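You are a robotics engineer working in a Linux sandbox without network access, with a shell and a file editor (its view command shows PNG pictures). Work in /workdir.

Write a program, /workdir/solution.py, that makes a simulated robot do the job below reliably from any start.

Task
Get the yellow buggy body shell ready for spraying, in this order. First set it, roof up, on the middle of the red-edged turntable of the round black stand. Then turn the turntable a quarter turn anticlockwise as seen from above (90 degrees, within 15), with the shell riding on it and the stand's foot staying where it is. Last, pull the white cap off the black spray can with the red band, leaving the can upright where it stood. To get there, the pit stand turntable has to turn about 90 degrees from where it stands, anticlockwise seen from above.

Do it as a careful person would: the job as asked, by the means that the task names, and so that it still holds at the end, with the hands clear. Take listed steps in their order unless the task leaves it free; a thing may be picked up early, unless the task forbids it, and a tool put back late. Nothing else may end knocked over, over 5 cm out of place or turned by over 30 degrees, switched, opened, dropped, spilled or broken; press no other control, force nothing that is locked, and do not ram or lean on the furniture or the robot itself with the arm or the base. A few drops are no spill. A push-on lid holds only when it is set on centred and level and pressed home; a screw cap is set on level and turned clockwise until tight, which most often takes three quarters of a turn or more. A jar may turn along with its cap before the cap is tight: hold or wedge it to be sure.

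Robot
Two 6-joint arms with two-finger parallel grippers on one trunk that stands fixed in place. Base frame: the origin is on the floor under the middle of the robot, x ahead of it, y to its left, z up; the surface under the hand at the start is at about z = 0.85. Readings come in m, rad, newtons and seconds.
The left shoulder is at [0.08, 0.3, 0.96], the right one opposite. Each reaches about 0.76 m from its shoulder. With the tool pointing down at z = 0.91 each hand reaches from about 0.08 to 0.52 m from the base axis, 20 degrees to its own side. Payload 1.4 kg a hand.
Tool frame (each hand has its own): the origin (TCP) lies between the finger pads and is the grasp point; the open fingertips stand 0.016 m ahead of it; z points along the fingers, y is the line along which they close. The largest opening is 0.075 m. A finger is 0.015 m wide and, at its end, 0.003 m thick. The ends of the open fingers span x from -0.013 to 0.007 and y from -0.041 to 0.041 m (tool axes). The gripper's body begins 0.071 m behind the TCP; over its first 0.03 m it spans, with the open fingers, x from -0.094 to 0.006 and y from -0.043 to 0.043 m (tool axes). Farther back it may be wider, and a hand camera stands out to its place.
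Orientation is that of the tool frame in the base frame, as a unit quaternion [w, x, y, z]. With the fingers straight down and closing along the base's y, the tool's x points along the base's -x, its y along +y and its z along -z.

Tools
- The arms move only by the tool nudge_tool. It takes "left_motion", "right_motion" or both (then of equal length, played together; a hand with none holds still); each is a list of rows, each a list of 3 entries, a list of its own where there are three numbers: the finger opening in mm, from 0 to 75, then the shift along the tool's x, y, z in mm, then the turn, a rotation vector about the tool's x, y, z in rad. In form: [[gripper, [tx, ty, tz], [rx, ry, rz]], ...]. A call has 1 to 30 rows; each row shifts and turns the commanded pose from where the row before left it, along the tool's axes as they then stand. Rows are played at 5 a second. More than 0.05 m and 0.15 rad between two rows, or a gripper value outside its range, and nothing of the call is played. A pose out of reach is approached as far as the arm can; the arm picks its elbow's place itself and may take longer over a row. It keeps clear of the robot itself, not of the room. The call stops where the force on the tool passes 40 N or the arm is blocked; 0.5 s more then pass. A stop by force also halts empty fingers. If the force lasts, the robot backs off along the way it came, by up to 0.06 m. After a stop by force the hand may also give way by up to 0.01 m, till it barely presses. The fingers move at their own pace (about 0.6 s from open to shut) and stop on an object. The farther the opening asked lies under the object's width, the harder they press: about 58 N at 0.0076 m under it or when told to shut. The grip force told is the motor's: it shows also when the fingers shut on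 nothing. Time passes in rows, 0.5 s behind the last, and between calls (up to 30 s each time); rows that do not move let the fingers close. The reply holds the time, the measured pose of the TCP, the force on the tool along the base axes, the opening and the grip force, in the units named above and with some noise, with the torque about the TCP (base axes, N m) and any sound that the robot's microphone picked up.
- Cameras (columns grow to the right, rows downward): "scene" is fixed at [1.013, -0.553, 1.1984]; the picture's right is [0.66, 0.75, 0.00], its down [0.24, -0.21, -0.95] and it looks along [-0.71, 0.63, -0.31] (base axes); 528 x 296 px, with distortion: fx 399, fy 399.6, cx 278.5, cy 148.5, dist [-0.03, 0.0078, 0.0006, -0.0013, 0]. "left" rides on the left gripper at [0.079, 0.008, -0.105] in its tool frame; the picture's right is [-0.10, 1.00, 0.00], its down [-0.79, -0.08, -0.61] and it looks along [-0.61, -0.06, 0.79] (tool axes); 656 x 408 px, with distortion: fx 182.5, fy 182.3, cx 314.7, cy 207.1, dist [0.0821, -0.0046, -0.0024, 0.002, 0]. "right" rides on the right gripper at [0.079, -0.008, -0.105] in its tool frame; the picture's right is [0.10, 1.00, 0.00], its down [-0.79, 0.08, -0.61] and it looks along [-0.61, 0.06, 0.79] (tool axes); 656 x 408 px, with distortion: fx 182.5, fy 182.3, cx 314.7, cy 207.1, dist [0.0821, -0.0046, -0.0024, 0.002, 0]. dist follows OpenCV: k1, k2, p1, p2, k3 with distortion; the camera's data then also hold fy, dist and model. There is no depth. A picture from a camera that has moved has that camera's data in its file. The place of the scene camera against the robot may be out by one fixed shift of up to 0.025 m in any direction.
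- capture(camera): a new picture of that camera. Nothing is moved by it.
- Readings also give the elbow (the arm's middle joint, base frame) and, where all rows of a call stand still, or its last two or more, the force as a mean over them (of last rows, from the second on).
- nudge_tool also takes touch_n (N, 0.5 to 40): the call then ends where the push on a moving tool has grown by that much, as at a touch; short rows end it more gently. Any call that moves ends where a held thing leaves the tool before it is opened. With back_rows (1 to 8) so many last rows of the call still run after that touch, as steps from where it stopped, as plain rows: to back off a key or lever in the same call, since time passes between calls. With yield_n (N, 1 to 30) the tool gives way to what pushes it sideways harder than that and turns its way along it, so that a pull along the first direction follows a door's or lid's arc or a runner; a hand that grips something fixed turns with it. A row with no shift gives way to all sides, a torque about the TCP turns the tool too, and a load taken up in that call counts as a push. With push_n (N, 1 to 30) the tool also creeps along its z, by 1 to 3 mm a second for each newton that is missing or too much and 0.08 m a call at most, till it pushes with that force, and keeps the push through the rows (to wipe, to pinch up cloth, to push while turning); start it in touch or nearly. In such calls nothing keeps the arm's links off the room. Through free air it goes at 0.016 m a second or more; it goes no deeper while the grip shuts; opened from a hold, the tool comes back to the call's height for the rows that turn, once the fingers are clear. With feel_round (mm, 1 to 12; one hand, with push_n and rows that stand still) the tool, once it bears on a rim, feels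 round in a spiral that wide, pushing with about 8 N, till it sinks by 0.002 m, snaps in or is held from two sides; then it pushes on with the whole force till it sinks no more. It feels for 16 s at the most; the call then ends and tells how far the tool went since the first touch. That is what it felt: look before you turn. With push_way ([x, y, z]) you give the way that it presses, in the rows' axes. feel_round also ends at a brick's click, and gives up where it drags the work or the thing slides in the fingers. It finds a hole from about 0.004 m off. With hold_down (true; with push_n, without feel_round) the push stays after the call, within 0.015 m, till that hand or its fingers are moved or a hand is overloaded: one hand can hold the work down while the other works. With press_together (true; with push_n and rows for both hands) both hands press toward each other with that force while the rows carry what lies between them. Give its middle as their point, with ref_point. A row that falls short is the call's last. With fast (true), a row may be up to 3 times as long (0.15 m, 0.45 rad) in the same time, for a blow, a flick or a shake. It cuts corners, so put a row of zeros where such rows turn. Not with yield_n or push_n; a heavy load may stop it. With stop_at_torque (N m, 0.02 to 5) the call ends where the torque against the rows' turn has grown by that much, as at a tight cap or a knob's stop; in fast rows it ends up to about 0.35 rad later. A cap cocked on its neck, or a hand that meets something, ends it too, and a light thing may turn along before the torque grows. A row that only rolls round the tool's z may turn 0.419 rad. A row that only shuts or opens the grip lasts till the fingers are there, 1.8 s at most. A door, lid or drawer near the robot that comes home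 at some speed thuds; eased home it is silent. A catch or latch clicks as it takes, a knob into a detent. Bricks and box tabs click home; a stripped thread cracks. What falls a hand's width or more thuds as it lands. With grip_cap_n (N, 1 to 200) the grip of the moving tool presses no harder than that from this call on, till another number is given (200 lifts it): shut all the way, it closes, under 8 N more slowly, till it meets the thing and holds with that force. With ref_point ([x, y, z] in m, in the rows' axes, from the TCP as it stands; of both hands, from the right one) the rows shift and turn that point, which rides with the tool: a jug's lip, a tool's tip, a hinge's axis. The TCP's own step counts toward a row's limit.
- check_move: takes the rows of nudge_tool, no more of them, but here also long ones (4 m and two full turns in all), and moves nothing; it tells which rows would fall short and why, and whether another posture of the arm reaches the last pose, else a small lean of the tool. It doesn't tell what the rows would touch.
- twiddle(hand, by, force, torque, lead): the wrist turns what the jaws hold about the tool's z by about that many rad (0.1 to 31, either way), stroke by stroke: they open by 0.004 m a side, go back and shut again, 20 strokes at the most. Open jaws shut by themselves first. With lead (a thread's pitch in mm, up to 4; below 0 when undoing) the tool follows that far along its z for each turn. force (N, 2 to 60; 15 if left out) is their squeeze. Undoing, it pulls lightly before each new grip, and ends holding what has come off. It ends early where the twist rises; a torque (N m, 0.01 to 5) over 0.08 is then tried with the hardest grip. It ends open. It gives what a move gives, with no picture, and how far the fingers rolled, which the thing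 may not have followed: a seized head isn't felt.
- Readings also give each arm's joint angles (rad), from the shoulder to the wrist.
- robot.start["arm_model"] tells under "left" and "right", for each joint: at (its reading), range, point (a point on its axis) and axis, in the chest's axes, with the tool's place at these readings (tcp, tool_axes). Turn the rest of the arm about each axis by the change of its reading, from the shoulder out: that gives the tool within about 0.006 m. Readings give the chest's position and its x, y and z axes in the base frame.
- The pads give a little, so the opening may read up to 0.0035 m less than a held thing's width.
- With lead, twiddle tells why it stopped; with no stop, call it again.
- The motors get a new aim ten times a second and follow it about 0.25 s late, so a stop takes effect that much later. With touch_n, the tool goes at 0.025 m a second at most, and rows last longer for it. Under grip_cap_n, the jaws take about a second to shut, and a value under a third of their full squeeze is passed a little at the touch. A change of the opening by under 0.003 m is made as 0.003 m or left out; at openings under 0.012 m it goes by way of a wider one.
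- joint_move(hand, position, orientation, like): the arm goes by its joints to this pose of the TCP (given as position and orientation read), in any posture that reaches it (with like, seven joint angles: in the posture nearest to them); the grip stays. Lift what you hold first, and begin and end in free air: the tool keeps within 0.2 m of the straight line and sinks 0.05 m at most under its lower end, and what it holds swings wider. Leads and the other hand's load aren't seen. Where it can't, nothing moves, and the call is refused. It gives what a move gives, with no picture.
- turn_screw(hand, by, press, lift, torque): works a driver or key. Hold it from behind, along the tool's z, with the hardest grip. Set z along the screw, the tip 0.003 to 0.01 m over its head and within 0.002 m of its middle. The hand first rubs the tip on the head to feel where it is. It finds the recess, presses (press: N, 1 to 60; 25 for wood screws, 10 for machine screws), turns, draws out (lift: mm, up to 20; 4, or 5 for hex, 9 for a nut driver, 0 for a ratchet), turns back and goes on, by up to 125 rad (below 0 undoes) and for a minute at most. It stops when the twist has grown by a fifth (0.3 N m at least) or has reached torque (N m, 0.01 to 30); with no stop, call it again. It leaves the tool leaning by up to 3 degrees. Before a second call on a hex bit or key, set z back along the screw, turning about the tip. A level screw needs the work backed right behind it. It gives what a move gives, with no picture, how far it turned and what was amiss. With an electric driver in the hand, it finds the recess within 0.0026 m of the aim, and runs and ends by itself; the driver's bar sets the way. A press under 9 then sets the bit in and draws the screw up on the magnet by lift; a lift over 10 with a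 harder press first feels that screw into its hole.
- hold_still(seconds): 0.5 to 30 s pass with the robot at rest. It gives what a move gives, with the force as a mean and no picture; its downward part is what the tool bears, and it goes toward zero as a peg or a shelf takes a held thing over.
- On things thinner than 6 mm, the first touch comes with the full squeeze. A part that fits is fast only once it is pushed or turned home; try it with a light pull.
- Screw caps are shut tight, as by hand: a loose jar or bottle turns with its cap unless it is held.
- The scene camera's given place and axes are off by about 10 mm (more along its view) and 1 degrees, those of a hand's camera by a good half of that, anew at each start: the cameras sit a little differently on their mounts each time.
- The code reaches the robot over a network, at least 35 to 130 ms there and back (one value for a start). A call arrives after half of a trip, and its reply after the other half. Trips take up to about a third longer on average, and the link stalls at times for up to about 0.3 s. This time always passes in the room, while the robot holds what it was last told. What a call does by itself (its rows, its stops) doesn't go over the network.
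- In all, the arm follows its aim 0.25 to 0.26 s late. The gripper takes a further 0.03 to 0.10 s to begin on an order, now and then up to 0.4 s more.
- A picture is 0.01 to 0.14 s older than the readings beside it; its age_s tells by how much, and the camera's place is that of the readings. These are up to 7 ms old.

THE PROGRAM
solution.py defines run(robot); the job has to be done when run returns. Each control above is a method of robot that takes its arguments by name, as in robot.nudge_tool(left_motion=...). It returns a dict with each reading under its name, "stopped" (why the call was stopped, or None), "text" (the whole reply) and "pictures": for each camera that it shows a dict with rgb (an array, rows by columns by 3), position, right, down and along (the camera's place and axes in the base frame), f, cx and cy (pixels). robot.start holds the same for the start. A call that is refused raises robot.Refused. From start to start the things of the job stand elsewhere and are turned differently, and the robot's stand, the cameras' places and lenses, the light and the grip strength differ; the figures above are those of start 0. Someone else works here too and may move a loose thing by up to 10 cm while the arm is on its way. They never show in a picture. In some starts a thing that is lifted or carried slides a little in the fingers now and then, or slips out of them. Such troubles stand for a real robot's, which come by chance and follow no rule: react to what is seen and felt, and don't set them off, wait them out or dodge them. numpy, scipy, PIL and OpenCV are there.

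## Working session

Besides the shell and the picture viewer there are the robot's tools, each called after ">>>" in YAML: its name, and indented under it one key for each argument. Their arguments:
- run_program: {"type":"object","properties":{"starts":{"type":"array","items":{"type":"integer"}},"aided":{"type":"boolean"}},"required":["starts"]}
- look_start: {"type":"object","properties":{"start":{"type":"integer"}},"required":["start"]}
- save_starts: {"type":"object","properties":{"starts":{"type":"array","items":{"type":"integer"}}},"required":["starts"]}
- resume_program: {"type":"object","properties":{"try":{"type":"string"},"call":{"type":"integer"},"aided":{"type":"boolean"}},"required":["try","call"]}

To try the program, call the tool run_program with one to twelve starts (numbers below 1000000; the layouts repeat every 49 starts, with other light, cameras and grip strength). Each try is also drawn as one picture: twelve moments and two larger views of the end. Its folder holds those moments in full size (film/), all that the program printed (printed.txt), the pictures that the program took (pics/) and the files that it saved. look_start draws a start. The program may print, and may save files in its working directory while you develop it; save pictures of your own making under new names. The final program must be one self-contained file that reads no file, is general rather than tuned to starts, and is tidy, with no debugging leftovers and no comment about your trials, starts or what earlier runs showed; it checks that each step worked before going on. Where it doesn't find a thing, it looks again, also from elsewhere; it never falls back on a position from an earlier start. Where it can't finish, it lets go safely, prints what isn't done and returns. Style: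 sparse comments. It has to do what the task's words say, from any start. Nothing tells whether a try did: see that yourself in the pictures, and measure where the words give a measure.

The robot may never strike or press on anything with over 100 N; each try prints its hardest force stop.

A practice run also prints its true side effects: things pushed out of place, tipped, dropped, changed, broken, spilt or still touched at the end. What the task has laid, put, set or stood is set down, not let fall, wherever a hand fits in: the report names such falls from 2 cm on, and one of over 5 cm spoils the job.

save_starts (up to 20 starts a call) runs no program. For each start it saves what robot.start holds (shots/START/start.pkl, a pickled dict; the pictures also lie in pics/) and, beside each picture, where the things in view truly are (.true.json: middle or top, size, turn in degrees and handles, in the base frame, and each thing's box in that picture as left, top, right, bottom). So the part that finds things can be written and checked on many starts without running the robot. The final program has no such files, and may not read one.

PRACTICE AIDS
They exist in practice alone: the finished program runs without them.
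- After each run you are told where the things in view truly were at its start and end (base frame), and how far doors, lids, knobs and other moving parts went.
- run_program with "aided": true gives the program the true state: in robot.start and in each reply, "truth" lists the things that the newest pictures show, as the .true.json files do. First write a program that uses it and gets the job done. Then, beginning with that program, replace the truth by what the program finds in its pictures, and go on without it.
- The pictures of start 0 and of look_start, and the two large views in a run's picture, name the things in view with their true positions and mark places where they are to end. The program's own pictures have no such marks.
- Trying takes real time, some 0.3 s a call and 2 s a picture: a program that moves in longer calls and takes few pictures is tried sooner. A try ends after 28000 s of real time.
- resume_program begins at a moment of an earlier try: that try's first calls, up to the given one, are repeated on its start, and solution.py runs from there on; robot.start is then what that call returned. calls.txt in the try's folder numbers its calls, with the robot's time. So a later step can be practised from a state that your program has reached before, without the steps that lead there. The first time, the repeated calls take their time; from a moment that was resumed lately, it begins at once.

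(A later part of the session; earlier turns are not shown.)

View /workdir/v/a.png

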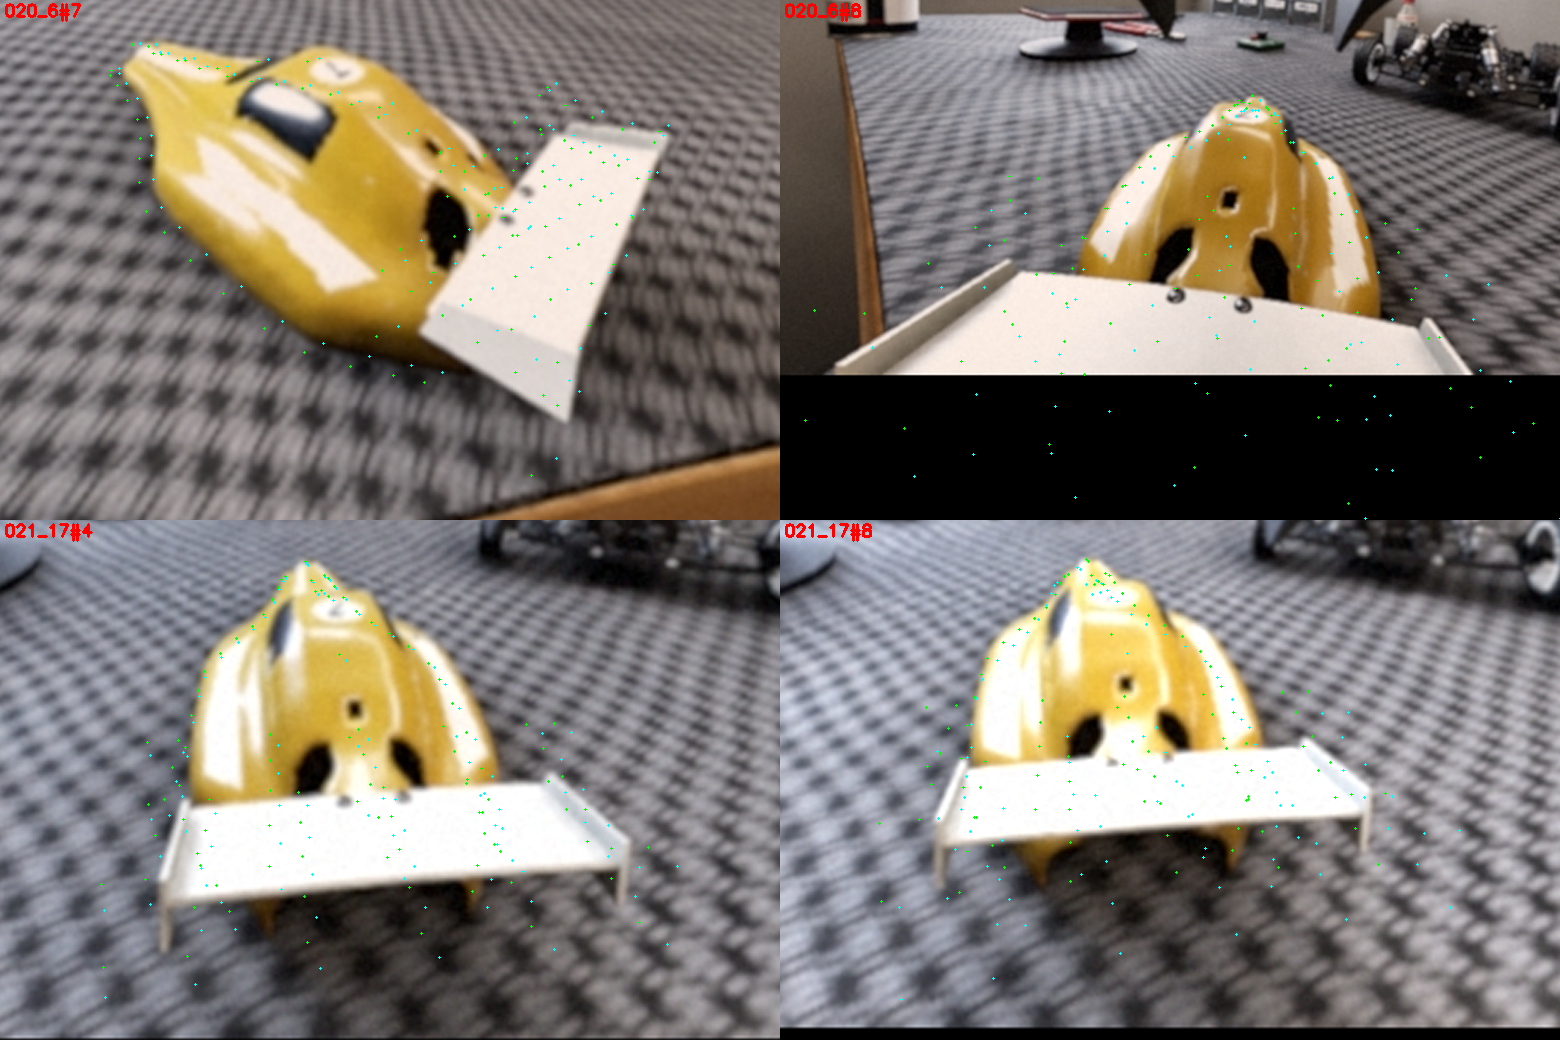

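```bash
cd /workdir; ls; ls dev; wc -l dev/{kin,cam,weave,edges,hand,body,things,arm,bench,plan,dbg,job}.py; cat mk.sh; ls runs | tail -20
```

```text
__pycache__
crop.py
dev
mk.sh
mont.py
pics
runs
shots
solution.py
start0
v
arm.py
arm0.py
base.py
bench.py
body.py
cam.py
dbg.py
e1.py
e2.py
e3.py
e4.py
e5.py
e6.py
e7.py
e8.py
e9.py
edges.py
fing.pkl
fing_ba.py
hand.py
job.py
kin.py
plan.py
rs.pkl
rt.py
runviews.py
shell0.py
shell_ba.py
shelldata.py
shellp.pkl
shellviews.py
sv.pkl
sv.py
t1.py
t10.py
t11.py
t12.py
t13.py
t2.py
t20.py
t21.py
t22.py
t23.py
t24.py
t3.py
t30.py
t31.py
t32.py
t33.py
t34.py
t35.py
t36.py
t37.py
t38.py
t39.py
t4.py
t40.py
t41.py
t42.py
t43.py
t44.py
t45.py
t46.py
t5.py
t6.py
t7.py
t8.py
t9.py
t_kin.py
t_reach.py
things.py
things0.py
things1.py
truetool.pkl
weave.py
  124 dev/kin.py
   56 dev/cam.py
   59 dev/weave.py
   40 dev/edges.py
   60 dev/hand.py
   34 dev/body.py
  355 dev/things.py
  139 dev/arm.py
   99 dev/bench.py
  274 dev/plan.py
   49 dev/dbg.py
  484 dev/job.py
 1773 total
#!/bin/bash
cd /workdir
{ printf 'from functools import partial\nfrom itertools import product\nimport cv2\nfrom scipy.spatial.distance import cdist\nfrom scipy.ndimage import binary_fill_holes, gaussian_filter1d\nfrom scipy.spatial import cKDTree\n'; for f in kin cam weave edges hand body things arm bench plan dbg "$@"; do cat dev/$f.py; printf '\n\n'; done; } > solution.py
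python3 -m py_compile solution.py
006_start7
007_start7
008_start5
009_start2
010_start4
011_start4
012_start2
013_start4
014_start4
015_start4
016_start4
017_start4
018_start4
019_start4
020_start23
020_start4
020_start6
021_start17
021_start7
021_start8
```

```bash
cd /workdir; cat dev/kin.py dev/cam.py dev/weave.py dev/edges.py dev/hand.py
```

```text
import numpy as np
from scipy.spatial.transform import Rotation

UP = np.array([0.0, 0.0, 1.0])
STIFFNESS = np.array([80, 80, np.inf, 80, 10, 10, 10])


def unit(v):
    v = np.asarray(v, float)
    return v / np.linalg.norm(v)


def rot(v):
    return Rotation.from_rotvec(v).as_matrix()


def rotvec(R):
    return Rotation.from_matrix(R).as_rotvec()


def rotz(a):
    c, s = np.cos(a), np.sin(a)
    return np.array([[c, -s, 0], [s, c, 0], [0, 0, 1.0]])


def wrap(a):
    return (a + np.pi) % (2 * np.pi) - np.pi


def frame(R=None, p=None):
    T = np.eye(4)
    if R is not None:
        T[:3, :3] = R
    if p is not None:
        T[:3, 3] = p
    return T


def inv(T):
    return frame(T[:3, :3].T, -T[:3, :3].T @ T[:3, 3])


def apply(T, P):
    return np.asarray(P) @ T[:3, :3].T + T[:3, 3]


def shifted(T, v):
    return frame(T[:3, :3], T[:3, 3] + np.asarray(v))


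def yaw(T):
    return np.arctan2(T[1, 0], T[0, 0])


def across(A, B):
    return np.hypot(*(A[:2, 3] - B[:2, 3]))


class Kinematics:
    """Closed-form model of one arm, taken from the robot's own description of it."""

    def __init__(self, model, chest):
        self.at = np.array(model["at"])
        self.range = np.array(model["range"])
        P = apply(chest, model["point"])
        A = np.array(model["axis"]) @ chest[:3, :3].T
        tcp = apply(chest, model["tcp"])
        axes = chest[:3, :3] @ np.array(model["tool_axes"]).T
        self.base = np.array([P[0, 0], P[0, 1], P[1, 2]])
        side = unit(A[1])
        ahead = np.cross(side, UP)
        self.azimuth = np.arctan2(ahead[1], ahead[0])
        wrist = P[6] + A[6] * np.dot(P[5] - P[6], A[6])
        self.lead = np.dot(P[1] - self.base, ahead)
        links = [P[3] - P[1], P[4] - P[3], wrist - P[4]]
        self.length = np.array([np.hypot(v @ ahead, v[2]) for v in links])
        self.offset = (tcp - wrist) @ axes
        self.sign = np.array([np.sign(A[0, 2]), 1, 0, 1, 1, np.sign(A[5] @ ahead), np.sign(A[6] @ axes[:, 2])])
        pitch = [np.arctan2(v @ ahead, v[2]) for v in links]
        self.bend = wrap(self._split(axes, self.azimuth)[0] - pitch[2])
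        _, swing, roll = self._split(axes, self.azimuth)
        self.zero = np.array([self.azimuth, pitch[0], 0, pitch[1] - pitch[0], wrap(pitch[2] - pitch[1]), swing, roll])

    @staticmethod
    def _split(R, azimuth):
        M = rotz(-azimuth) @ R
        pitch = np.arctan2(M[0, 2], M[2, 2]) % (2 * np.pi)
        swing = np.arcsin(np.clip(M[1, 2], -1, 1))
        return pitch, swing, np.arctan2(M[1, 0], M[1, 1])

    def solve(self, T):
        """Joint angles for a tool pose and their least distance (rad) from a limit; below 0 if out of reach."""
        w = T[:3, 3] - T[:3, :3] @ self.offset - self.base
        azimuth = np.arctan2(w[1], w[0])
        pitch, swing, roll = self._split(T[:3, :3], azimuth)
        pitch -= self.bend
        a, b, c = self.length
        r = np.hypot(w[0], w[1]) - self.lead - c * np.sin(pitch)
        h = w[2] - c * np.cos(pitch)
        cos_elbow = (r * r + h * h - a * a - b * b) / (2 * a * b)
        elbow = np.arccos(np.clip(cos_elbow, -1, 1))
        upper = np.arctan2(r, h) - np.arctan2(b * np.sin(elbow), a + b * np.cos(elbow))
        angles = np.array([azimuth, upper, 0, elbow, pitch - upper - elbow, swing, roll])
        q = self.at + self.sign * wrap(angles - self.zero)
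        room = np.delete(np.minimum(q - self.range[:, 0], self.range[:, 1] - q), 2).min()
        return q, min(room, 5 * (np.hypot(w[0], w[1]) - 0.16), elbow - 0.25 if cos_elbow < 1 else 0.75 - cos_elbow)

    def links(self, q):
        """Places of shoulder, elbow, wrist pitch joint and wrist centre, and the joints' plain angles."""
        g = self.zero + self.sign * (np.asarray(q) - self.at)
        ahead, pitch = rotz(g[0])[:, 0], np.cumsum(g[[1, 3, 4]])[:, None]
        steps = self.length[:, None] * (ahead * np.sin(pitch) + UP * np.cos(pitch))
        return np.cumsum([self.base + ahead * self.lead, *steps], axis=0), g

    def tool(self, q):
        places, g = self.links(q)
        R = rotz(g[0]) @ rot([0, g[[1, 3, 4]].sum() + self.bend, 0]) @ rot([-g[5], 0, 0]) @ rotz(g[6])
        return frame(R, places[-1] + R @ self.offset)

    def bearing(self, T, force):
        """The pose to command so that the soft joints rest at T and exert this force there."""
        q = self.solve(T)[0]
        lever = np.array([self.tool(q + e * 1e-5)[:3, 3] - self.tool(q)[:3, 3] for e in np.eye(7)]) / 1e-5
        return self.tool(q + lever @ force / STIFFNESS) @ inv(self.tool(q)) @ T
class View:
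    """One picture with its lens; pose maps camera axes (right, down, along) into the base frame."""

    def __init__(self, pic):
        self.rgb = np.ascontiguousarray(pic["rgb"])
        self.gray = np.log(self.rgb.astype(np.float32).mean(2) + 8)
        self.f = np.array([pic["f"], pic.get("fy", pic["f"])])
        self.c = np.array([pic["cx"], pic["cy"]])
        self.dist = np.array(pic.get("dist", np.zeros(5)), float)
        R = Rotation.from_matrix(np.column_stack([pic["right"], pic["down"], pic["along"]])).as_matrix()
        self.pose = frame(R, pic["position"])
        self.size = np.array(self.rgb.shape[1::-1])
        corners = np.array([[0, 0], [0, 1], [1, 0], [1, 1]]) * self.size
        self.limit = 1.1 * (self.normal(corners) ** 2).sum(-1).max()

    def _distort(self, x, y):
        k1, k2, p1, p2, k3 = self.dist
        r2 = x * x + y * y
        g = 1 + r2 * (k1 + r2 * (k2 + r2 * k3))
        return x * g + 2 * p1 * x * y + p2 * (r2 + 2 * x * x), y * g + p1 * (r2 + 2 * y * y) + 2 * p2 * x * y

    def normal(self, px):
        goal = (np.asarray(px, float) - self.c) / self.f
        n = goal.copy()
        for _ in range(25):
            n += 0.7 * (goal - np.stack(self._distort(n[..., 0], n[..., 1]), -1))
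        return n

    def project(self, P, pose=None):
        """Pixels of points; those behind or far beside the camera land outside the picture."""
        C = apply(inv(self.pose if pose is None else pose), P)
        z = np.maximum(C[..., 2], 1e-4)
        x, y = C[..., 0] / z, C[..., 1] / z
        shrink = np.sqrt(np.minimum(1, self.limit / (x * x + y * y + 1e-12)))
        return np.stack(self._distort(x * shrink, y * shrink), -1) * self.f + self.c

    def rays(self, px, pose=None):
        n = self.normal(px)
        return np.concatenate([n, np.ones_like(n[..., :1])], -1) @ (self.pose if pose is None else pose)[:3, :3].T

    def on_plane(self, px, z, pose=None):
        o = (self.pose if pose is None else pose)[:3, 3]
        d = self.rays(px, pose)
        return o + d * ((z - o[2]) / np.minimum(d[..., 2:], -1e-3))

    def inside(self, px, margin=2):
        return ((px >= margin) & (px <= self.size - 1 - margin)).all(-1)


def sample(image, px, border=0):
    px = np.asarray(px, np.float32)
    flat = px.reshape(-1, 2)
    pad = 256 - len(flat) % 256
    grid = np.concatenate([flat, np.zeros((pad, 2), np.float32)]).reshape(-1, 256, 2)
    out = cv2.remap(image, grid, None, cv2.INTER_LINEAR, borderMode=cv2.BORDER_CONSTANT, borderValue=border)
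    return out.reshape((-1,) + image.shape[2:])[:len(flat)].reshape(px.shape[:-1] + image.shape[2:])
TABLE = 0.85
CELL = 0.002
WEAVE = np.array([[80.4, -27.3], [27.3, 80.4]])


def weave(view, pose, P, seen, blur):
    """On a level grid of points: the two waves of the mat's check, and how surely they are there."""
    px = view.project(P, pose)
    seen = (seen & view.inside(px)).astype(np.float32)
    smooth = lambda a, s: cv2.GaussianBlur(a.astype(np.float32), (0, 0), s / CELL)
    flat = sample(view.gray, px)
    detail = (flat - smooth(flat * seen, 0.005) / (smooth(seen, 0.005) + 1e-6)) * seen
    energy = np.sqrt(smooth(detail ** 2, blur)) + 0.02
    phases = [2 * np.pi * P[..., :2] @ k for k in WEAVE]
    Z = [(smooth(detail * np.cos(a), blur) - 1j * smooth(detail * np.sin(a), blur)) / energy for a in phases]
    return Z, np.clip((np.minimum(abs(Z[0]), abs(Z[1])) - 0.15) / 0.15, 0, 1) * seen


def grid(x, y, z=TABLE):
    X, Y = np.meshgrid(x, y, indexing="ij")
    return np.dstack([X, Y, np.full_like(X, z)])


def weave_terms(view, pose, reach, blur, lag):
    """Phase drift of the mat's check between pairs of places, as seen from this pose."""
    half = min(reach * (pose[2, 3] - TABLE), 0.36)
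    g = np.arange(-half, half, CELL)
    P = grid(pose[0, 3] + g, pose[1, 3] + g)
    Z, trust = weave(view, pose, P, np.hypot(g[:, None], g) < half, blur)
    every = (slice(None, None, 3),) * 2
    d, trust = (P - pose[:3, 3])[every], trust[every]
    slide = np.stack([np.cross(e, d) for e in np.eye(3)] + [np.broadcast_to(UP, d.shape)], -2)
    slide = slide[..., :2] - slide[..., 2:] * (d[..., :2] / d[..., 2:])[..., None, :]
    n = max(1, round(lag / CELL / 3))
    rows = []
    for k, z in zip(WEAVE, Z):
        z, J = z[every], slide @ k
        for a, b in ((np.s_[n:, :], np.s_[:-n, :]), (np.s_[:, n:], np.s_[:, :-n])):
            w = trust[a] * trust[b]
            m = w > 0
            rows.append(np.column_stack([(J[a] - J[b])[m], np.angle(z[a] * z[b].conj())[m] / (2 * np.pi), w[m]]))
    return np.concatenate(rows), trust.sum() * (3 * CELL) ** 2


def level(view, pose):
    """The camera's true tilt, heading and height, from the check of the mat; and the area that told it."""
    pose, done = pose.copy(), np.zeros(4)
    prior = np.diag(1 / np.array([0.06, 0.06, 0.06, 0.012]) ** 2)
    for reach, blur, lag in [(1.6, 0.006, 0.006)] * 2 + [(2.2, 0.007, 0.012)] * 2 + [(2.8, 0.009, 0.03)] * 2 + [(2.8, 0.009, 0.06)] * 2:
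        rows, area = weave_terms(view, pose, reach, blur, lag)
        J, drift, w = rows[:, :4], rows[:, 4], rows[:, 5]
        spread = 0.012 * np.sqrt(lag / 0.001)
        step = np.zeros(4)
        for _ in range(4):
            k = w / (1 + ((drift - J @ step) / (2 * spread)) ** 2) / spread ** 2 / 30
            step = np.linalg.solve((J.T * k) @ J + prior, (J.T * k) @ drift - prior @ done)
        done += step
        pose = frame(rot(step[:3]) @ pose[:3, :3], pose[:3, 3] + UP * step[3])
    return pose, area
def nudge(T, x):
    return frame(rot(x[3:6]) @ T[:3, :3], T[:3, 3] + x[:3])


def slopes(image, px, normal, span, soft):
    t = np.arange(-span - 2, span + 2.01, 0.5)
    tangent = normal[:, ::-1] * [1, -1]
    line = px[:, None] + normal[:, None] * t[:, None]
    profile = sum(sample(image, line + s * tangent[:, None]) for s in (-1, 0, 1)) / 3
    return t[3:-3], -gaussian_filter1d(profile, 2 * soft, axis=1, order=1)[:, 3:-3] * 5 * soft


def crests(t, drop, span):
    i = 1 + np.argmax((drop * (1 - 0.4 * (t / span) ** 2))[:, 1:-1], axis=1)
    a, b, c = (drop[np.arange(len(drop)), i + k] for k in (-1, 0, 1))
    return t[i] + 0.25 * np.clip((a - c) / np.minimum(a - 2 * b + c, -1e-9), -1, 1), b


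def find_edges(image, px, normal, span, soft=0.8):
    """Along each outward normal: offset (px) and height of the clearest drop of the image."""
    return crests(*slopes(image, px, normal, span, soft), span)


def find_line(image, px, normal, span):
    """The same for one straight edge of any colours through all the points."""
    t, drop = slopes(image, px, normal, span, 0.8)
    return crests(t, np.tile(abs(np.median(drop, axis=0)).mean(-1), (len(px), 1)), span)


def fit_step(pixels, x, goal, normal, weight, sigma, scale):
    """Robust Gauss-Newton: the parameters, near 0 by sigma, that bring pixels(x) onto the edges at goal."""
    across = lambda x: ((pixels(x) - goal) * normal).sum(1)
    r = across(x)
    J = np.column_stack([(across(x + e * 1e-5) - r) / 1e-5 for e in np.eye(len(x))])
    prior = np.diag(1 / np.asarray(sigma) ** 2)
    step = np.zeros(len(x))
    for _ in range(6):
        w = weight / (1 + ((r + J @ step) / scale) ** 2) ** 2 / scale ** 2
        step = -np.linalg.solve((J.T * w) @ J + prior, (J.T * w) @ r + prior @ x)
    return x + step, r + J @ step
FINGER = np.array([[6.5, 1.7, 16.0], [5.1, 7.7, -11.0], [6.1, 22.9, -50.6], [7.6, 22.2, -57.2],
                   [0.5, 1.0, 17.3], [-7.3, 0.0, 12.6], [-38.9, 1.6, -23.0]]) / 1000
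FINGER_EDGES = [(0, 1, 5, 1), (1, 2, 14, 1), (2, 3, 3, 1), (4, 5, 3, -1), (5, 6, 12, -1)]
FINGER_ROOT = np.array([[8, 0, -70], [8, 25, -70], [-70, 0, -62], [-70, 25, -66]]) / 1000


def box(x, y, z):
    return np.array([[a, b, c] for a in x for b in y for c in z], float)


def hand_parts(opening):
    """Convex pieces of a gripper, in its tool frame."""
    finger = np.vstack([FINGER, FINGER_ROOT]) + [0, opening / 2, 0]
    rail = box((-0.094, 0.008), (-0.055, 0.055), (-0.059, -0.1))
    motor = box((-0.08, -0.008), (-0.036, 0.036), (-0.1, -0.17))
    return [finger, finger * [1, -1, 1], rail, motor]


def paint(view, parts, pose, mask=None, zoom=1):
    if mask is None:
        mask = np.zeros(view.size[::-1] * zoom, np.uint8)
    for P in parts:
        px = (view.project(P, pose) + 0.5) * zoom - 0.5
        cv2.fillConvexPoly(mask, cv2.convexHull(np.round(px * 8).astype(np.int32)), 1, shift=3)
    return mask


def finger_outline(view, opening, mount):
    P, D = [], []
    for s in (1, -1):
        for a, b, n, way in FINGER_EDGES:
            d = FINGER[b] - FINGER[a]
            P.append((FINGER[a] + d * (np.arange(n)[:, None] + 0.5) / n + [0, opening / 2, 0]) * [1, s, 1])
            D.append(np.tile(d * [s, 1, s] * way, (n, 1)))
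    P, D = np.vstack(P), np.vstack(D)
    px = view.project(P, mount)
    along = view.project(P + 0.01 * D, mount) - px
    return P, px, along[:, ::-1] * [1, -1] / np.linalg.norm(along, axis=1, keepdims=True)


def fit_mount(shots, mount):
    """Where the camera really sits on the hand, from the outline of the open fingers in its pictures."""
    dark = [-np.log(cv2.GaussianBlur(v.rgb.astype(np.float32).mean(2), (0, 0), 0.5) + 12) for v, _ in shots]
    g = np.arange(-0.02, 0.0201, 0.002)
    shifts = np.stack(np.meshgrid(g, g, g), -1).reshape(-1, 3)
    score = 0
    for (view, opening), image in zip(shots, dark):
        P, _, n = finger_outline(view, opening, mount)
        px = view.project(P - shifts[:, None], mount)
        score += np.clip(sample(image, px - 2.5 * n) - sample(image, px + 2.5 * n), -0.3, 0.6).mean(1)
    x = np.r_[shifts[score.argmax()], 0, 0, 0]
    for span in (5, 4, 3, 3):
        found = []
        for (view, opening), image in zip(shots, dark):
            P, px, n = finger_outline(view, opening, nudge(mount, x))
            d, height = find_edges(image, px, n, span, 1.0)
            found.append((P, px + n * d[:, None], n, np.clip(height / 0.5, 0, 1)))
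        P, goal, n, w = (np.concatenate(a) for a in zip(*found))
        x, r = fit_step(lambda x: view.project(P, nudge(mount, x)), x, goal, n, w, [0.006] * 3 + [0.006] * 3, 1.0)
    return nudge(mount, x), np.mean((abs(r) < 1) & (w > 0.3))
```

```bash
cd /workdir; cat dev/body.py dev/things.py
```

```text
def strung(a, b, gap):
    a, b = np.array(a, float), np.array(b, float)
    return a + (b - a) * np.linspace(0, 1, int(np.ceil(np.linalg.norm((b - a)[:3]) / gap)) + 1)[:, None]


def beads(*corners, gap=6):
    """Balls (x, y, z, radius, given in mm) along a line through these corners."""
    return np.vstack([strung(a, b, gap) for a, b in zip(corners, corners[1:])]) / 1000


FINGER_BALLS = np.vstack([
    beads((-6, 1, 12, 1), (0, 1, 16, 1), (5, 1, 15, 1), (3, 4, -11, 4), gap=4),
    beads((3, 4, -11, 4), (0, 16, -50, 7)), beads((0, 3, -11, 3), (2, 4, -52, 4), gap=10),
    beads((-6, 1, 12, 1), (-37, 3, -23, 3), gap=4), beads((-37, 3, -23, 3), (-58, 4, -42, 4), (-88, 5, -53, 5)),
    beads((-14, 5, -14, 5), (-26, 10, -48, 11), gap=10)])
BODY_BALLS = np.vstack([beads((-2, y, -69, 10), (-84, y, -69, 10), gap=14) for y in (-38, -13, 13, 38)]
                       + [beads((-44, 0, -95, 31), (-44, 0, -175, 31), gap=20), beads((-82, -12, -88, 14), (-82, 12, -88, 14), gap=12),
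                          beads((-15, 0, -124, 6), (80, 0, -117, 9), gap=12), beads((84, -8, -112, 15), (84, 8, -112, 15), gap=16)])


def moved(T, balls):
    return np.column_stack([apply(T, balls[:, :3]), balls[:, 3]])


def hand_balls(T, opening):
    finger = FINGER_BALLS + [0, opening / 2, 0, 0]
    return moved(T, np.vstack([finger, finger * [1, -1, 1, 1], BODY_BALLS]))


def arm_balls(joints):
    _, elbow, pitch, wrist = joints
    motor = wrist + 0.065 * unit(wrist - pitch)
    u = np.linspace(0, 1, 7)[:, None]
    return np.column_stack([np.vstack([elbow + (pitch - elbow) * u, pitch + (motor - pitch) * u]), np.full(14, 0.04)])
def colours(rgb):
    """How yellow and how red each pixel is, with the picture's colour cast taken out."""
    im = cv2.GaussianBlur(rgb.astype(np.float32), (0, 0), 0.5)
    light = im.mean(2)
    plain = (light > 40) & (light < 220) & (np.ptp(im, axis=2) < 0.3 * light)
    if plain.sum() > 2000:
        im = im / np.median(im[plain] / light[plain, None], axis=0).astype(np.float32)
    r, g, b = im[..., 0], im[..., 1], im[..., 2]
    hue = (g - b) / np.maximum(r - b, 1)
    strength = (r - b) / (r + 15)
    yellow = np.clip(strength / 0.6, 0, 1) * np.clip((hue - 0.3) / 0.15, 0, 1) * np.clip((1.3 - hue) / 0.2, 0, 1)
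    red = np.clip((r - np.maximum(g, b)) / (r + 15) / 0.5, 0, 1) * np.clip((0.42 - hue) / 0.15, 0, 1)
    return yellow.astype(np.float32), red.astype(np.float32)


class Sight:
    """A picture with the camera's best known pose, its colour maps and what the hand hides."""

    def __init__(self, view, pose, hidden=None, levelled=False):
        self.view, self.pose, self.levelled = view, pose, levelled
        self.yellow, self.red = colours(view.rgb)
        self.gray = np.log(view.rgb.astype(np.float32).mean(2) + 12)
        self.hidden = np.zeros(view.size[::-1], np.uint8) if hidden is None else hidden

    def project(self, P):
        return self.view.project(P, self.pose)

    def shows(self, px, margin=3):
        return self.view.inside(px, margin) & (sample(self.hidden, px) == 0)

    def normals(self, P, outward):
        px = self.project(P)
        n = self.project(P + 0.001 * outward) - px
        return px, n / (np.linalg.norm(n, axis=-1, keepdims=True) + 1e-9)


# Shell, in mm: place along it (nose first), half width and height of the hull, the same of the spine and cabin.
SHELL = np.array([
    [103, 98, 80, 60, 45, 32, 15, 0, -20, -40, -55, -68, -76],
    [11.6, 14.6, 17.8, 23.9, 31.3, 40.8, 47.8, 49.0, 49.2, 48.0, 44.0, 35.0, 30.0],
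    [5.5, 8.0, 10.5, 12.8, 15.0, 17.5, 21.0, 20.0, 17.0, 16.0, 16.5, 17.0, 16.5],
    [4.2, 6.3, 9.8, 12.4, 15.7, 19.4, 22.3, 22.8, 22.9, 23.3, 22.3, 19.3, 17.1],
    [9.2, 12.1, 15.2, 17.8, 20.1, 24.7, 34.8, 43.5, 46.0, 41.2, 34.1, 28.4, 26.5]]).T / 1000
SHELL_ROUND = (0.65, 0.53)
WINDOW_CORNERS = np.array([[-30.5, 16.2, 41.4], [5.3, 14.7, 38.3], [9.5, 21.7, 27.6], [-26.8, 24.3, 27.8],
                           [6.8, 10.6, 38.1], [25.4, 14.4, 26.0]]) / 1000
WING = box((-0.1035, -0.073), (-0.049, 0.049), (0.027, 0.043))


def shell_skin(table, rounding):
    rows = np.arange(len(table))
    fine = np.column_stack([np.interp(np.arange(4 * rows[-1] + 1) / 4, rows, c) for c in table.T])
    a = np.linspace(0, np.pi, 25)
    return np.array([np.stack([fine[:, :1] + 0 * a, fine[:, 1 + 2 * k, None] * np.sign(np.cos(a)) * abs(np.cos(a)) ** e,
                               fine[:, 2 + 2 * k, None] * abs(np.sin(a)) ** e], -1) for k, e in enumerate(rounding)])


def shell_windows(corners):
    """Points on the windows' rims, each with the way into its window and the way that it faces."""
    mirror = corners * [1, -1, 1]
    rims = []
    for quad in (corners[:4], mirror[:4], np.array([corners[4], mirror[4], mirror[5], corners[5]])):
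        facing = unit(np.cross(quad[2] - quad[0], quad[3] - quad[1]))
        for a, b in zip(quad, np.roll(quad, -1, 0)):
            rims += [[a + (b - a) * u, b - a, quad.mean(0), facing * np.sign(facing[2])] for u in (0.25, 0.5, 0.75)]
    return np.array(rims).transpose(1, 0, 2)


SKIN = shell_skin(SHELL, SHELL_ROUND)
WINDOWS = shell_windows(WINDOW_CORNERS)


def shell_parts(skin=SKIN, stride=4, thin=1):
    return [skin[k, i:i + stride + 1:4, ::thin].reshape(-1, 3) for k in (0, 1) for i in range(0, skin.shape[1] - 1, stride)]


def shell_overlap(sight, S, seen):
    """Share of agreement between the yellow patch and the shell's outline at pose S."""
    C = inv(S) @ sight.pose
    body = paint(sight.view, COARSE_SHELL, C)[::2, ::2] > 0
    shown = body & (sight.hidden[::2, ::2] == 0) & (paint(sight.view, [WING], C)[::2, ::2] == 0)
    return (seen & shown).sum() / max((seen | shown).sum(), 1)


COARSE_SHELL = shell_parts(stride=12, thin=3)


def yellow_patches(sight):
    """Yellow patches, largest first, with the stripes and windows in them filled: each without and with its glare."""
    shown = sight.hidden == 0
    r, g, b = sight.view.rgb.astype(np.float32).transpose(2, 0, 1)
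    strong = ((sight.yellow > 0.75) & shown & (g - b > 0.45 * (r - b))).astype(np.uint8)
    strong = cv2.dilate(cv2.morphologyEx(strong, cv2.MORPH_OPEN, np.ones((2, 2))), np.ones((7, 7)))
    _, labels, stats, _ = cv2.connectedComponentsWithStats(strong)
    for (least, spread), k in product([(0.55, 1), (0.25, 6)], 1 + np.argsort(-stats[1:, cv2.CC_STAT_AREA])[:5]):
        size = max(3, int(0.16 * np.sqrt(stats[k, cv2.CC_STAT_AREA]))) | 1
        disc = cv2.getStructuringElement(cv2.MORPH_ELLIPSE, (size, size))
        patch = (cv2.dilate((labels == k).astype(np.uint8), disc, iterations=spread) > 0) & (sight.yellow > least) & shown
        patch = binary_fill_holes(cv2.morphologyEx(patch.astype(np.uint8), cv2.MORPH_CLOSE, disc))
        if patch.sum() > 120:
            yield patch & shown


def shell_edges(sight, S, span, skin=SKIN, windows=WINDOWS):
    """Points of the shell's outline and windows at pose S (as indices), and where the picture has their edges."""
    view, C = sight.view, inv(S) @ sight.pose
    mask = paint(view, shell_parts(skin), C, zoom=2)
    rims = cv2.findContours(mask, cv2.RETR_EXTERNAL, cv2.CHAIN_APPROX_NONE)[0]
    rim = np.concatenate([c[::8, 0] for c in rims] + [np.zeros((1, 2), int)])
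    soft = cv2.GaussianBlur(mask.astype(np.float32), (0, 0), 3)
    n = -np.column_stack([g[rim[:, 1], rim[:, 0]] for g in np.gradient(soft)[::-1]])
    n /= np.linalg.norm(n, axis=1, keepdims=True) + 1e-9
    P = skin.reshape(-1, 3)
    px = view.project(P, C)
    k = cKDTree(px).query((rim + 0.5) / 2 - 0.5, 5)[1]
    k = k[np.arange(len(k)), (px[k] * n[:, None]).sum(-1).argmax(1)]
    wing = cv2.dilate(paint(view, [WING], C), np.ones((5, 5)))
    ok = sight.shows(px[k], 5) & (sample(wing, px[k]) == 0) & (P[k, 0] > -0.07)
    W, along, middle, facing = windows
    wx = view.project(W, C)
    wn = (view.project(W + 0.01 * along, C) - wx)[:, ::-1] * [1, -1]
    wn *= np.sign(((view.project(middle, C) - wx) * wn).sum(1))[:, None] / (np.linalg.norm(wn, axis=1, keepdims=True) + 1e-9)
    look = C[:3, 3] - W
    lit = ((look * facing).sum(1) > 0.45 * np.linalg.norm(look, axis=1)) & sight.shows(wx, 5) & (sample(wing, wx) == 0)
    k, px, n = np.r_[k[ok], len(P) + np.flatnonzero(lit)], np.vstack([px[k[ok]], wx[lit]]), np.vstack([n[ok], wn[lit]])
    if len(k) < 8:
        return None
    d, height = find_edges(sight.yellow, px, n, span, 1.0)
    return k, px + n * d[:, None], n, np.clip(height / 0.5, 0, 1) ** 2


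def fit_shell(sight, S, spans=(8, 5, 4, 3), sigma=(0.01, 0.01, 0.0015, 0.008, 0.008, 0.1)):
    """Refines a pose of the shell; also gives the share of its edges that the picture bears out."""
    P, x = np.vstack([SKIN.reshape(-1, 3), WINDOWS[0]]), np.zeros(6)
    for span in spans:
        edges = shell_edges(sight, nudge(S, x), span)
        if edges is None:
            return S, 0.0
        k, goal, n, w = edges
        x, r = fit_step(lambda x: sight.project(apply(nudge(S, x), P[k])), x, goal, n, w / 2, sigma, 0.4 * span)
    return nudge(S, x), ((abs(r) < 2) & (w > 0.2)).sum() / max(len(r), 30)


def climb(score, x, steps, halvings):
    x, steps = np.array(x, float), np.array(steps, float)
    best = score(x)
    for _ in range(halvings):
        for _ in range(8):
            start = best
            for move in np.vstack([np.diag(steps), -np.diag(steps)]):
                s = score(x + move)
                if s > best:
                    best, x = s, x + move
            if best == start:
                break
        steps /= 2
    return best, x


def lying(x, z):
    return frame(rotz(x[2]), [x[0], x[1], z])


def find_shell(sight, z):
    """Pose of the shell lying roof up at height z (x toward its nose, origin under its middle), or None."""
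    best = (1.2, None)
    for patch in yellow_patches(sight):
        c = np.median(sight.view.on_plane(np.argwhere(patch)[::5, ::-1], z + 0.018, sight.pose), axis=0)
        if best[0] > 1.6 or not (0.15 < c[0] < 0.9 and abs(c[1]) < 0.7):
            continue
        score = lambda x: shell_overlap(sight, lying(x, z), patch[::2, ::2])
        starts = [[c[0], c[1], a] for a in np.arange(12) * np.pi / 6]
        for _, x in sorted((climb(score, x, [0.012, 0.012, 0.26], 1) for x in starts), key=lambda t: -t[0])[:4]:
            overlap, x = climb(score, x, [0.006, 0.006, 0.1], 3)
            if overlap > 0.55:
                S, share = fit_shell(sight, lying(x, z))
                if sight.shows(sight.project(apply(S, SKIN[0, :, ::24]))).mean() > 0.6:
                    best = max(best, (overlap + share, S), key=lambda t: t[0])
    return best[1]


PLATE, PLATE_Z = np.array([0.055, 0.0385]), (0.0442, 0.0482)
PAD, PAD_Z = np.array([0.052, 0.035]), 0.052
FOOT_RADIUS, FOOT_Z = 0.062, 0.007
SIDES = np.array([[1, 0], [0, 1], [-1, 0], [0, -1]])


def rectangle(half, z, places=np.linspace(-0.9, 0.9, 9)):
    """Points round a level rectangle, their outward directions and the directions of its sides."""
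    u = np.asarray(places)[None, :, None]
    run = SIDES[:, ::-1] * [-1, 1]
    lift = lambda a: np.column_stack([a.reshape(-1, 2), np.zeros(4 * u.size)])
    return lift((SIDES[:, None] + u * run[:, None]) * half) + UP * z, lift(SIDES[:, None] + 0 * u), lift(run[:, None] + 0 * u)


def circle(radius, z, count=48):
    a = np.arange(count) * 2 * np.pi / count
    out = np.column_stack([np.cos(a), np.sin(a), 0 * a])
    return out * radius + UP * z, out, np.cross(UP, out)


def edge_set(sight, T, shape, toward=None):
    """Pixels of a model edge and its normals in the picture, signed by a direction of the model."""
    P, out, run = shape
    px, t = sight.normals(apply(T, P), run @ T[:3, :3].T)
    n = t[:, ::-1] * [1, -1]
    way = sight.normals(apply(T, P), (out if toward is None else toward + 0 * out) @ T[:3, :3].T)[1]
    return px, n * np.sign((n * way).sum(1))[:, None]


def facing(sight, T, shape):
    look = apply(inv(T), sight.pose[:3, 3]) - shape[0]
    return (look * shape[1]).sum(1) / np.linalg.norm(look[:, :2], axis=1)


def fit_edges(sight, T, features, sigma, spans):
    """Fits a model given as features(T, span) -> [(shape, toward, search, which points)]; tells which points hold."""
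    x = np.zeros(6)
    for span in spans:
        found = []
        for k, (shape, toward, search, use) in enumerate(features(nudge(T, x), span)):
            px, n = edge_set(sight, nudge(T, x), shape, toward)
            use = use & sight.shows(px)
            if use.any():
                d, clear = search(px[use], n[use], span)
                found.append((shape[0][use], px[use] + n[use] * d[:, None], n[use], np.clip(clear, 0, 1) ** 2, np.full(use.sum(), k)))
        if not found:
            return T, np.zeros(0, bool), np.zeros(0, int)
        P, goal, n, w, kind = (np.concatenate(a) for a in zip(*found))
        x, r = fit_step(lambda x: sight.project(apply(nudge(T, x), P)), x, goal, n, w / 2, sigma, 0.4 * span)
    return nudge(T, x), (abs(r) < 1.5) & (w > 0.15), kind


def fit_stand(sight, T, spans=(5, 4, 3, 3)):
    """Refines the stand's pose (x along the turntable); counts the points borne out, and due, on its red edge and foot."""
    low, high, pad = rectangle(PLATE, PLATE_Z[0]), rectangle(PAD, PLATE_Z[1]), rectangle(PAD, PAD_Z)
    foot, crown = circle(FOOT_RADIUS, 0), circle(FOOT_RADIUS, FOOT_Z)
    red, dark = partial(find_edges, sight.red / 0.4), partial(find_edges, -sight.gray / 0.8)

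    def features(T, span):
        near = facing(sight, T, low) > 0.15
        plate = paint(sight.view, [np.vstack([rectangle(PLATE + 0.006, z)[0] for z in (PLATE_Z[0], PAD_Z)])], inv(T) @ sight.pose)
        free = lambda shape: sample(plate, sight.project(apply(T, shape[0]))) == 0
        return [(low, None, red, near), (high, UP, red, near), (foot, None, dark, (facing(sight, T, foot) > 0.1) & free(foot)),
                (crown, UP, dark, (facing(sight, T, crown) > 0.3) & free(crown)), (pad, None, dark, facing(sight, T, pad) < -0.15)]

    T, good, kind = fit_edges(sight, T, features, (0.01, 0.01, 0.001, 0.005, 0.005, 0.1), spans)
    return T, np.array([[good[m].sum(), m.sum()] for m in (kind < 2, kind == 2)])


def plan_view(sight, image, z, x, y):
    X, Y = np.meshgrid(x, y, indexing="ij")
    return sample(image * (sight.hidden == 0), sight.project(np.dstack([X, Y, np.full_like(X, z)])))


def peaks(score, count, gap):
    score = score.copy()
    for _ in range(count):
        i, j = np.unravel_index(score.argmax(), score.shape)
        yield i, j
        score[max(0, i - gap):i + gap, max(0, j - gap):j + gap] = -np.inf


def stand_score(sight, T, counts):
    def redness(shape, use=True):
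        px = sight.project(apply(T, shape[0]))
        return sample(sight.red, px[sight.shows(px) & use]).sum() / max(np.sum(sight.shows(px) & use), 1)

    beyond = rectangle(PLATE, np.mean(PLATE_Z), [-1.3, -1.18, 1.18, 1.3])
    stray = redness(beyond, facing(sight, T, beyond) > 0.15) + sum(redness(rectangle(PAD * k, PAD_Z)) for k in (0.3, 0.55, 0.8))
    return (counts[:, 0] / np.maximum(counts[:, 1], [24, 14])).sum() - 1.5 * stray


def find_stand(sight):
    """Pose of the stand (x along its bare turntable, origin under its middle), or None."""
    res = 0.002
    x, y = np.arange(0.2, 0.9, res), np.arange(-0.45, 0.45, res)
    red = plan_view(sight, sight.red, TABLE + np.mean(PLATE_Z), x, y)
    X, Y = np.meshgrid(*[np.arange(-40, 41) * res] * 2, indexing="ij")
    angles = np.arange(24) * np.pi / 24
    maps = []
    for a in angles:
        out = np.maximum(abs(X * np.cos(a) + Y * np.sin(a)) - PLATE[0], abs(Y * np.cos(a) - X * np.sin(a)) - PLATE[1])
        ring, beside = abs(out) < 0.003, (abs(out) > 0.009) & (out < 0.018)
        maps.append(cv2.filter2D(red, -1, (ring / ring.sum() - 1.5 * beside / beside.sum()).astype(np.float32), borderType=cv2.BORDER_CONSTANT))
    maps = np.array(maps)
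    best = (1.0, None)
    for i, j in peaks(maps.max(0), 10, 6):
        T = lying([x[i], y[j], angles[maps[:, i, j].argmax()]], TABLE)
        corner = np.sign(apply(inv(T), sight.pose[:3, 3])[:2])
        for guess in (T, T @ lying([*corner * (PLATE - PLATE[::-1]), np.pi / 2], 0)):
            fit = fit_stand(sight, guess)
            best = max(best, (stand_score(sight, *fit), fit[0]), key=lambda t: t[0])
    return best[1]


CAN_RADIUS = 0.033
BAND_Z, CAP_Z = (0.1335, 0.1442), (0.147, 0.199)


def can_side(sight, T, sign, low, high, count=8):
    """Points on one side of the can's outline between two heights."""
    eye = apply(inv(T), sight.pose[:3, 3])[:2]
    out = rotz(sign * np.arccos(min(CAN_RADIUS / np.linalg.norm(eye), 0.99))) @ unit([*eye, 0])
    return out * CAN_RADIUS + np.outer(np.linspace(low, high, count), UP), np.tile(out, (count, 1)), np.tile(UP, (count, 1))


def fit_can(sight, T, lean=0.005, spans=(6, 4, 3)):
    """Refines the can's pose; also tells whether the picture bears it out."""
    band, foot = circle(CAN_RADIUS, BAND_Z[1]), circle(CAN_RADIUS, 0.001)
    red, dark = partial(find_edges, sight.red / 0.4), partial(find_edges, -sight.gray / 1.2)
    line = partial(find_line, np.log(sight.view.rgb.astype(np.float32) + 20) / 0.5)
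    stretches = [(0.012, 0.045), (0.05, 0.085), (0.09, 0.125), (0.153, 0.19)]
    middle = frame(p=BAND_Z[0] * UP)

    def features(M, span):
        T = M @ inv(middle)
        found = [(band, UP, red, facing(sight, T, band) > 0.25), (foot, None, dark, facing(sight, T, foot) > 0.4)]
        found += [(can_side(sight, T, s, BAND_Z[0] + 0.001, BAND_Z[1] - 0.002), None, red, True) for s in (1, -1)]
        if span < 2:  # a wider search would catch the edges of the label
            found += [(can_side(sight, T, s, *z), None, line, True) for z in stretches for s in (1, -1)]
        return [((shape[0] - middle[:3, 3], *shape[1:]), *rest) for shape, *rest in found]

    M, good, kind = fit_edges(sight, T @ middle, features, (0.01, 0.01, 0.2 * lean + 0.001, lean, lean, 1e-4), (*spans, 1.5, 1.5))
    T = M @ inv(middle)
    cap = circle(CAN_RADIUS, np.mean(CAP_Z))
    px = sight.project(apply(T, cap[0][facing(sight, T, cap) > 0.5]))
    colour = np.median(sample(sight.view.rgb, px), axis=0)
    white = colour.min() > max(50, 0.65 * colour.max())
    counts = np.bincount(kind[good], minlength=12)
    sides = np.maximum(counts[2:4], counts[10:12])
    return T, bool(white and counts[0] >= 8 and sides.min() >= 3 and counts[2:4].max() >= 3 and counts[1:].sum() >= 22)


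def find_can(sight):
    """Pose of the upright can (origin under its middle), or None."""
    x, y = np.arange(0.2, 0.85, 0.003), np.arange(-0.45, 0.5, 0.003)
    C = np.dstack([*np.meshgrid(x, y, indexing="ij"), np.full((len(x), len(y)), TABLE)])
    to = (sight.pose[:3, 3] - C) * [1, 1, 0]
    far = np.linalg.norm(to, axis=-1, keepdims=True)
    to /= far + 1e-9
    side = np.cross(UP, to)
    red = sight.red * (sight.hidden == 0)
    at = lambda a, r, z: sample(red, sight.project(C + r * (np.cos(a) * to + np.sin(a) * side) + UP * z))
    score = sum(at(a, CAN_RADIUS, BAND_Z[1] - 0.003) + at(a, CAN_RADIUS, BAND_Z[0] + 0.003)
                - at(a, CAN_RADIUS, BAND_Z[1] + 0.006) - at(a, CAN_RADIUS, 0.1) for a in np.linspace(-1.1, 1.1, 5)) / 10
    score -= sum(at(s * 1.45, CAN_RADIUS + 0.005, np.mean(BAND_Z)) for s in (1, -1)) / 4
    score[far[..., 0] < 0.06] = 0
    for i, j in peaks(score, 6, 4):
        if score[i, j] > 0.3:
            T, sure = fit_can(sight, frame(p=C[i, j]))
            band = sight.project(apply(T, circle(CAN_RADIUS + 0.002, BAND_Z[0])[0]))
            if sure and sight.shows(band).all():
                return T
    return None
```

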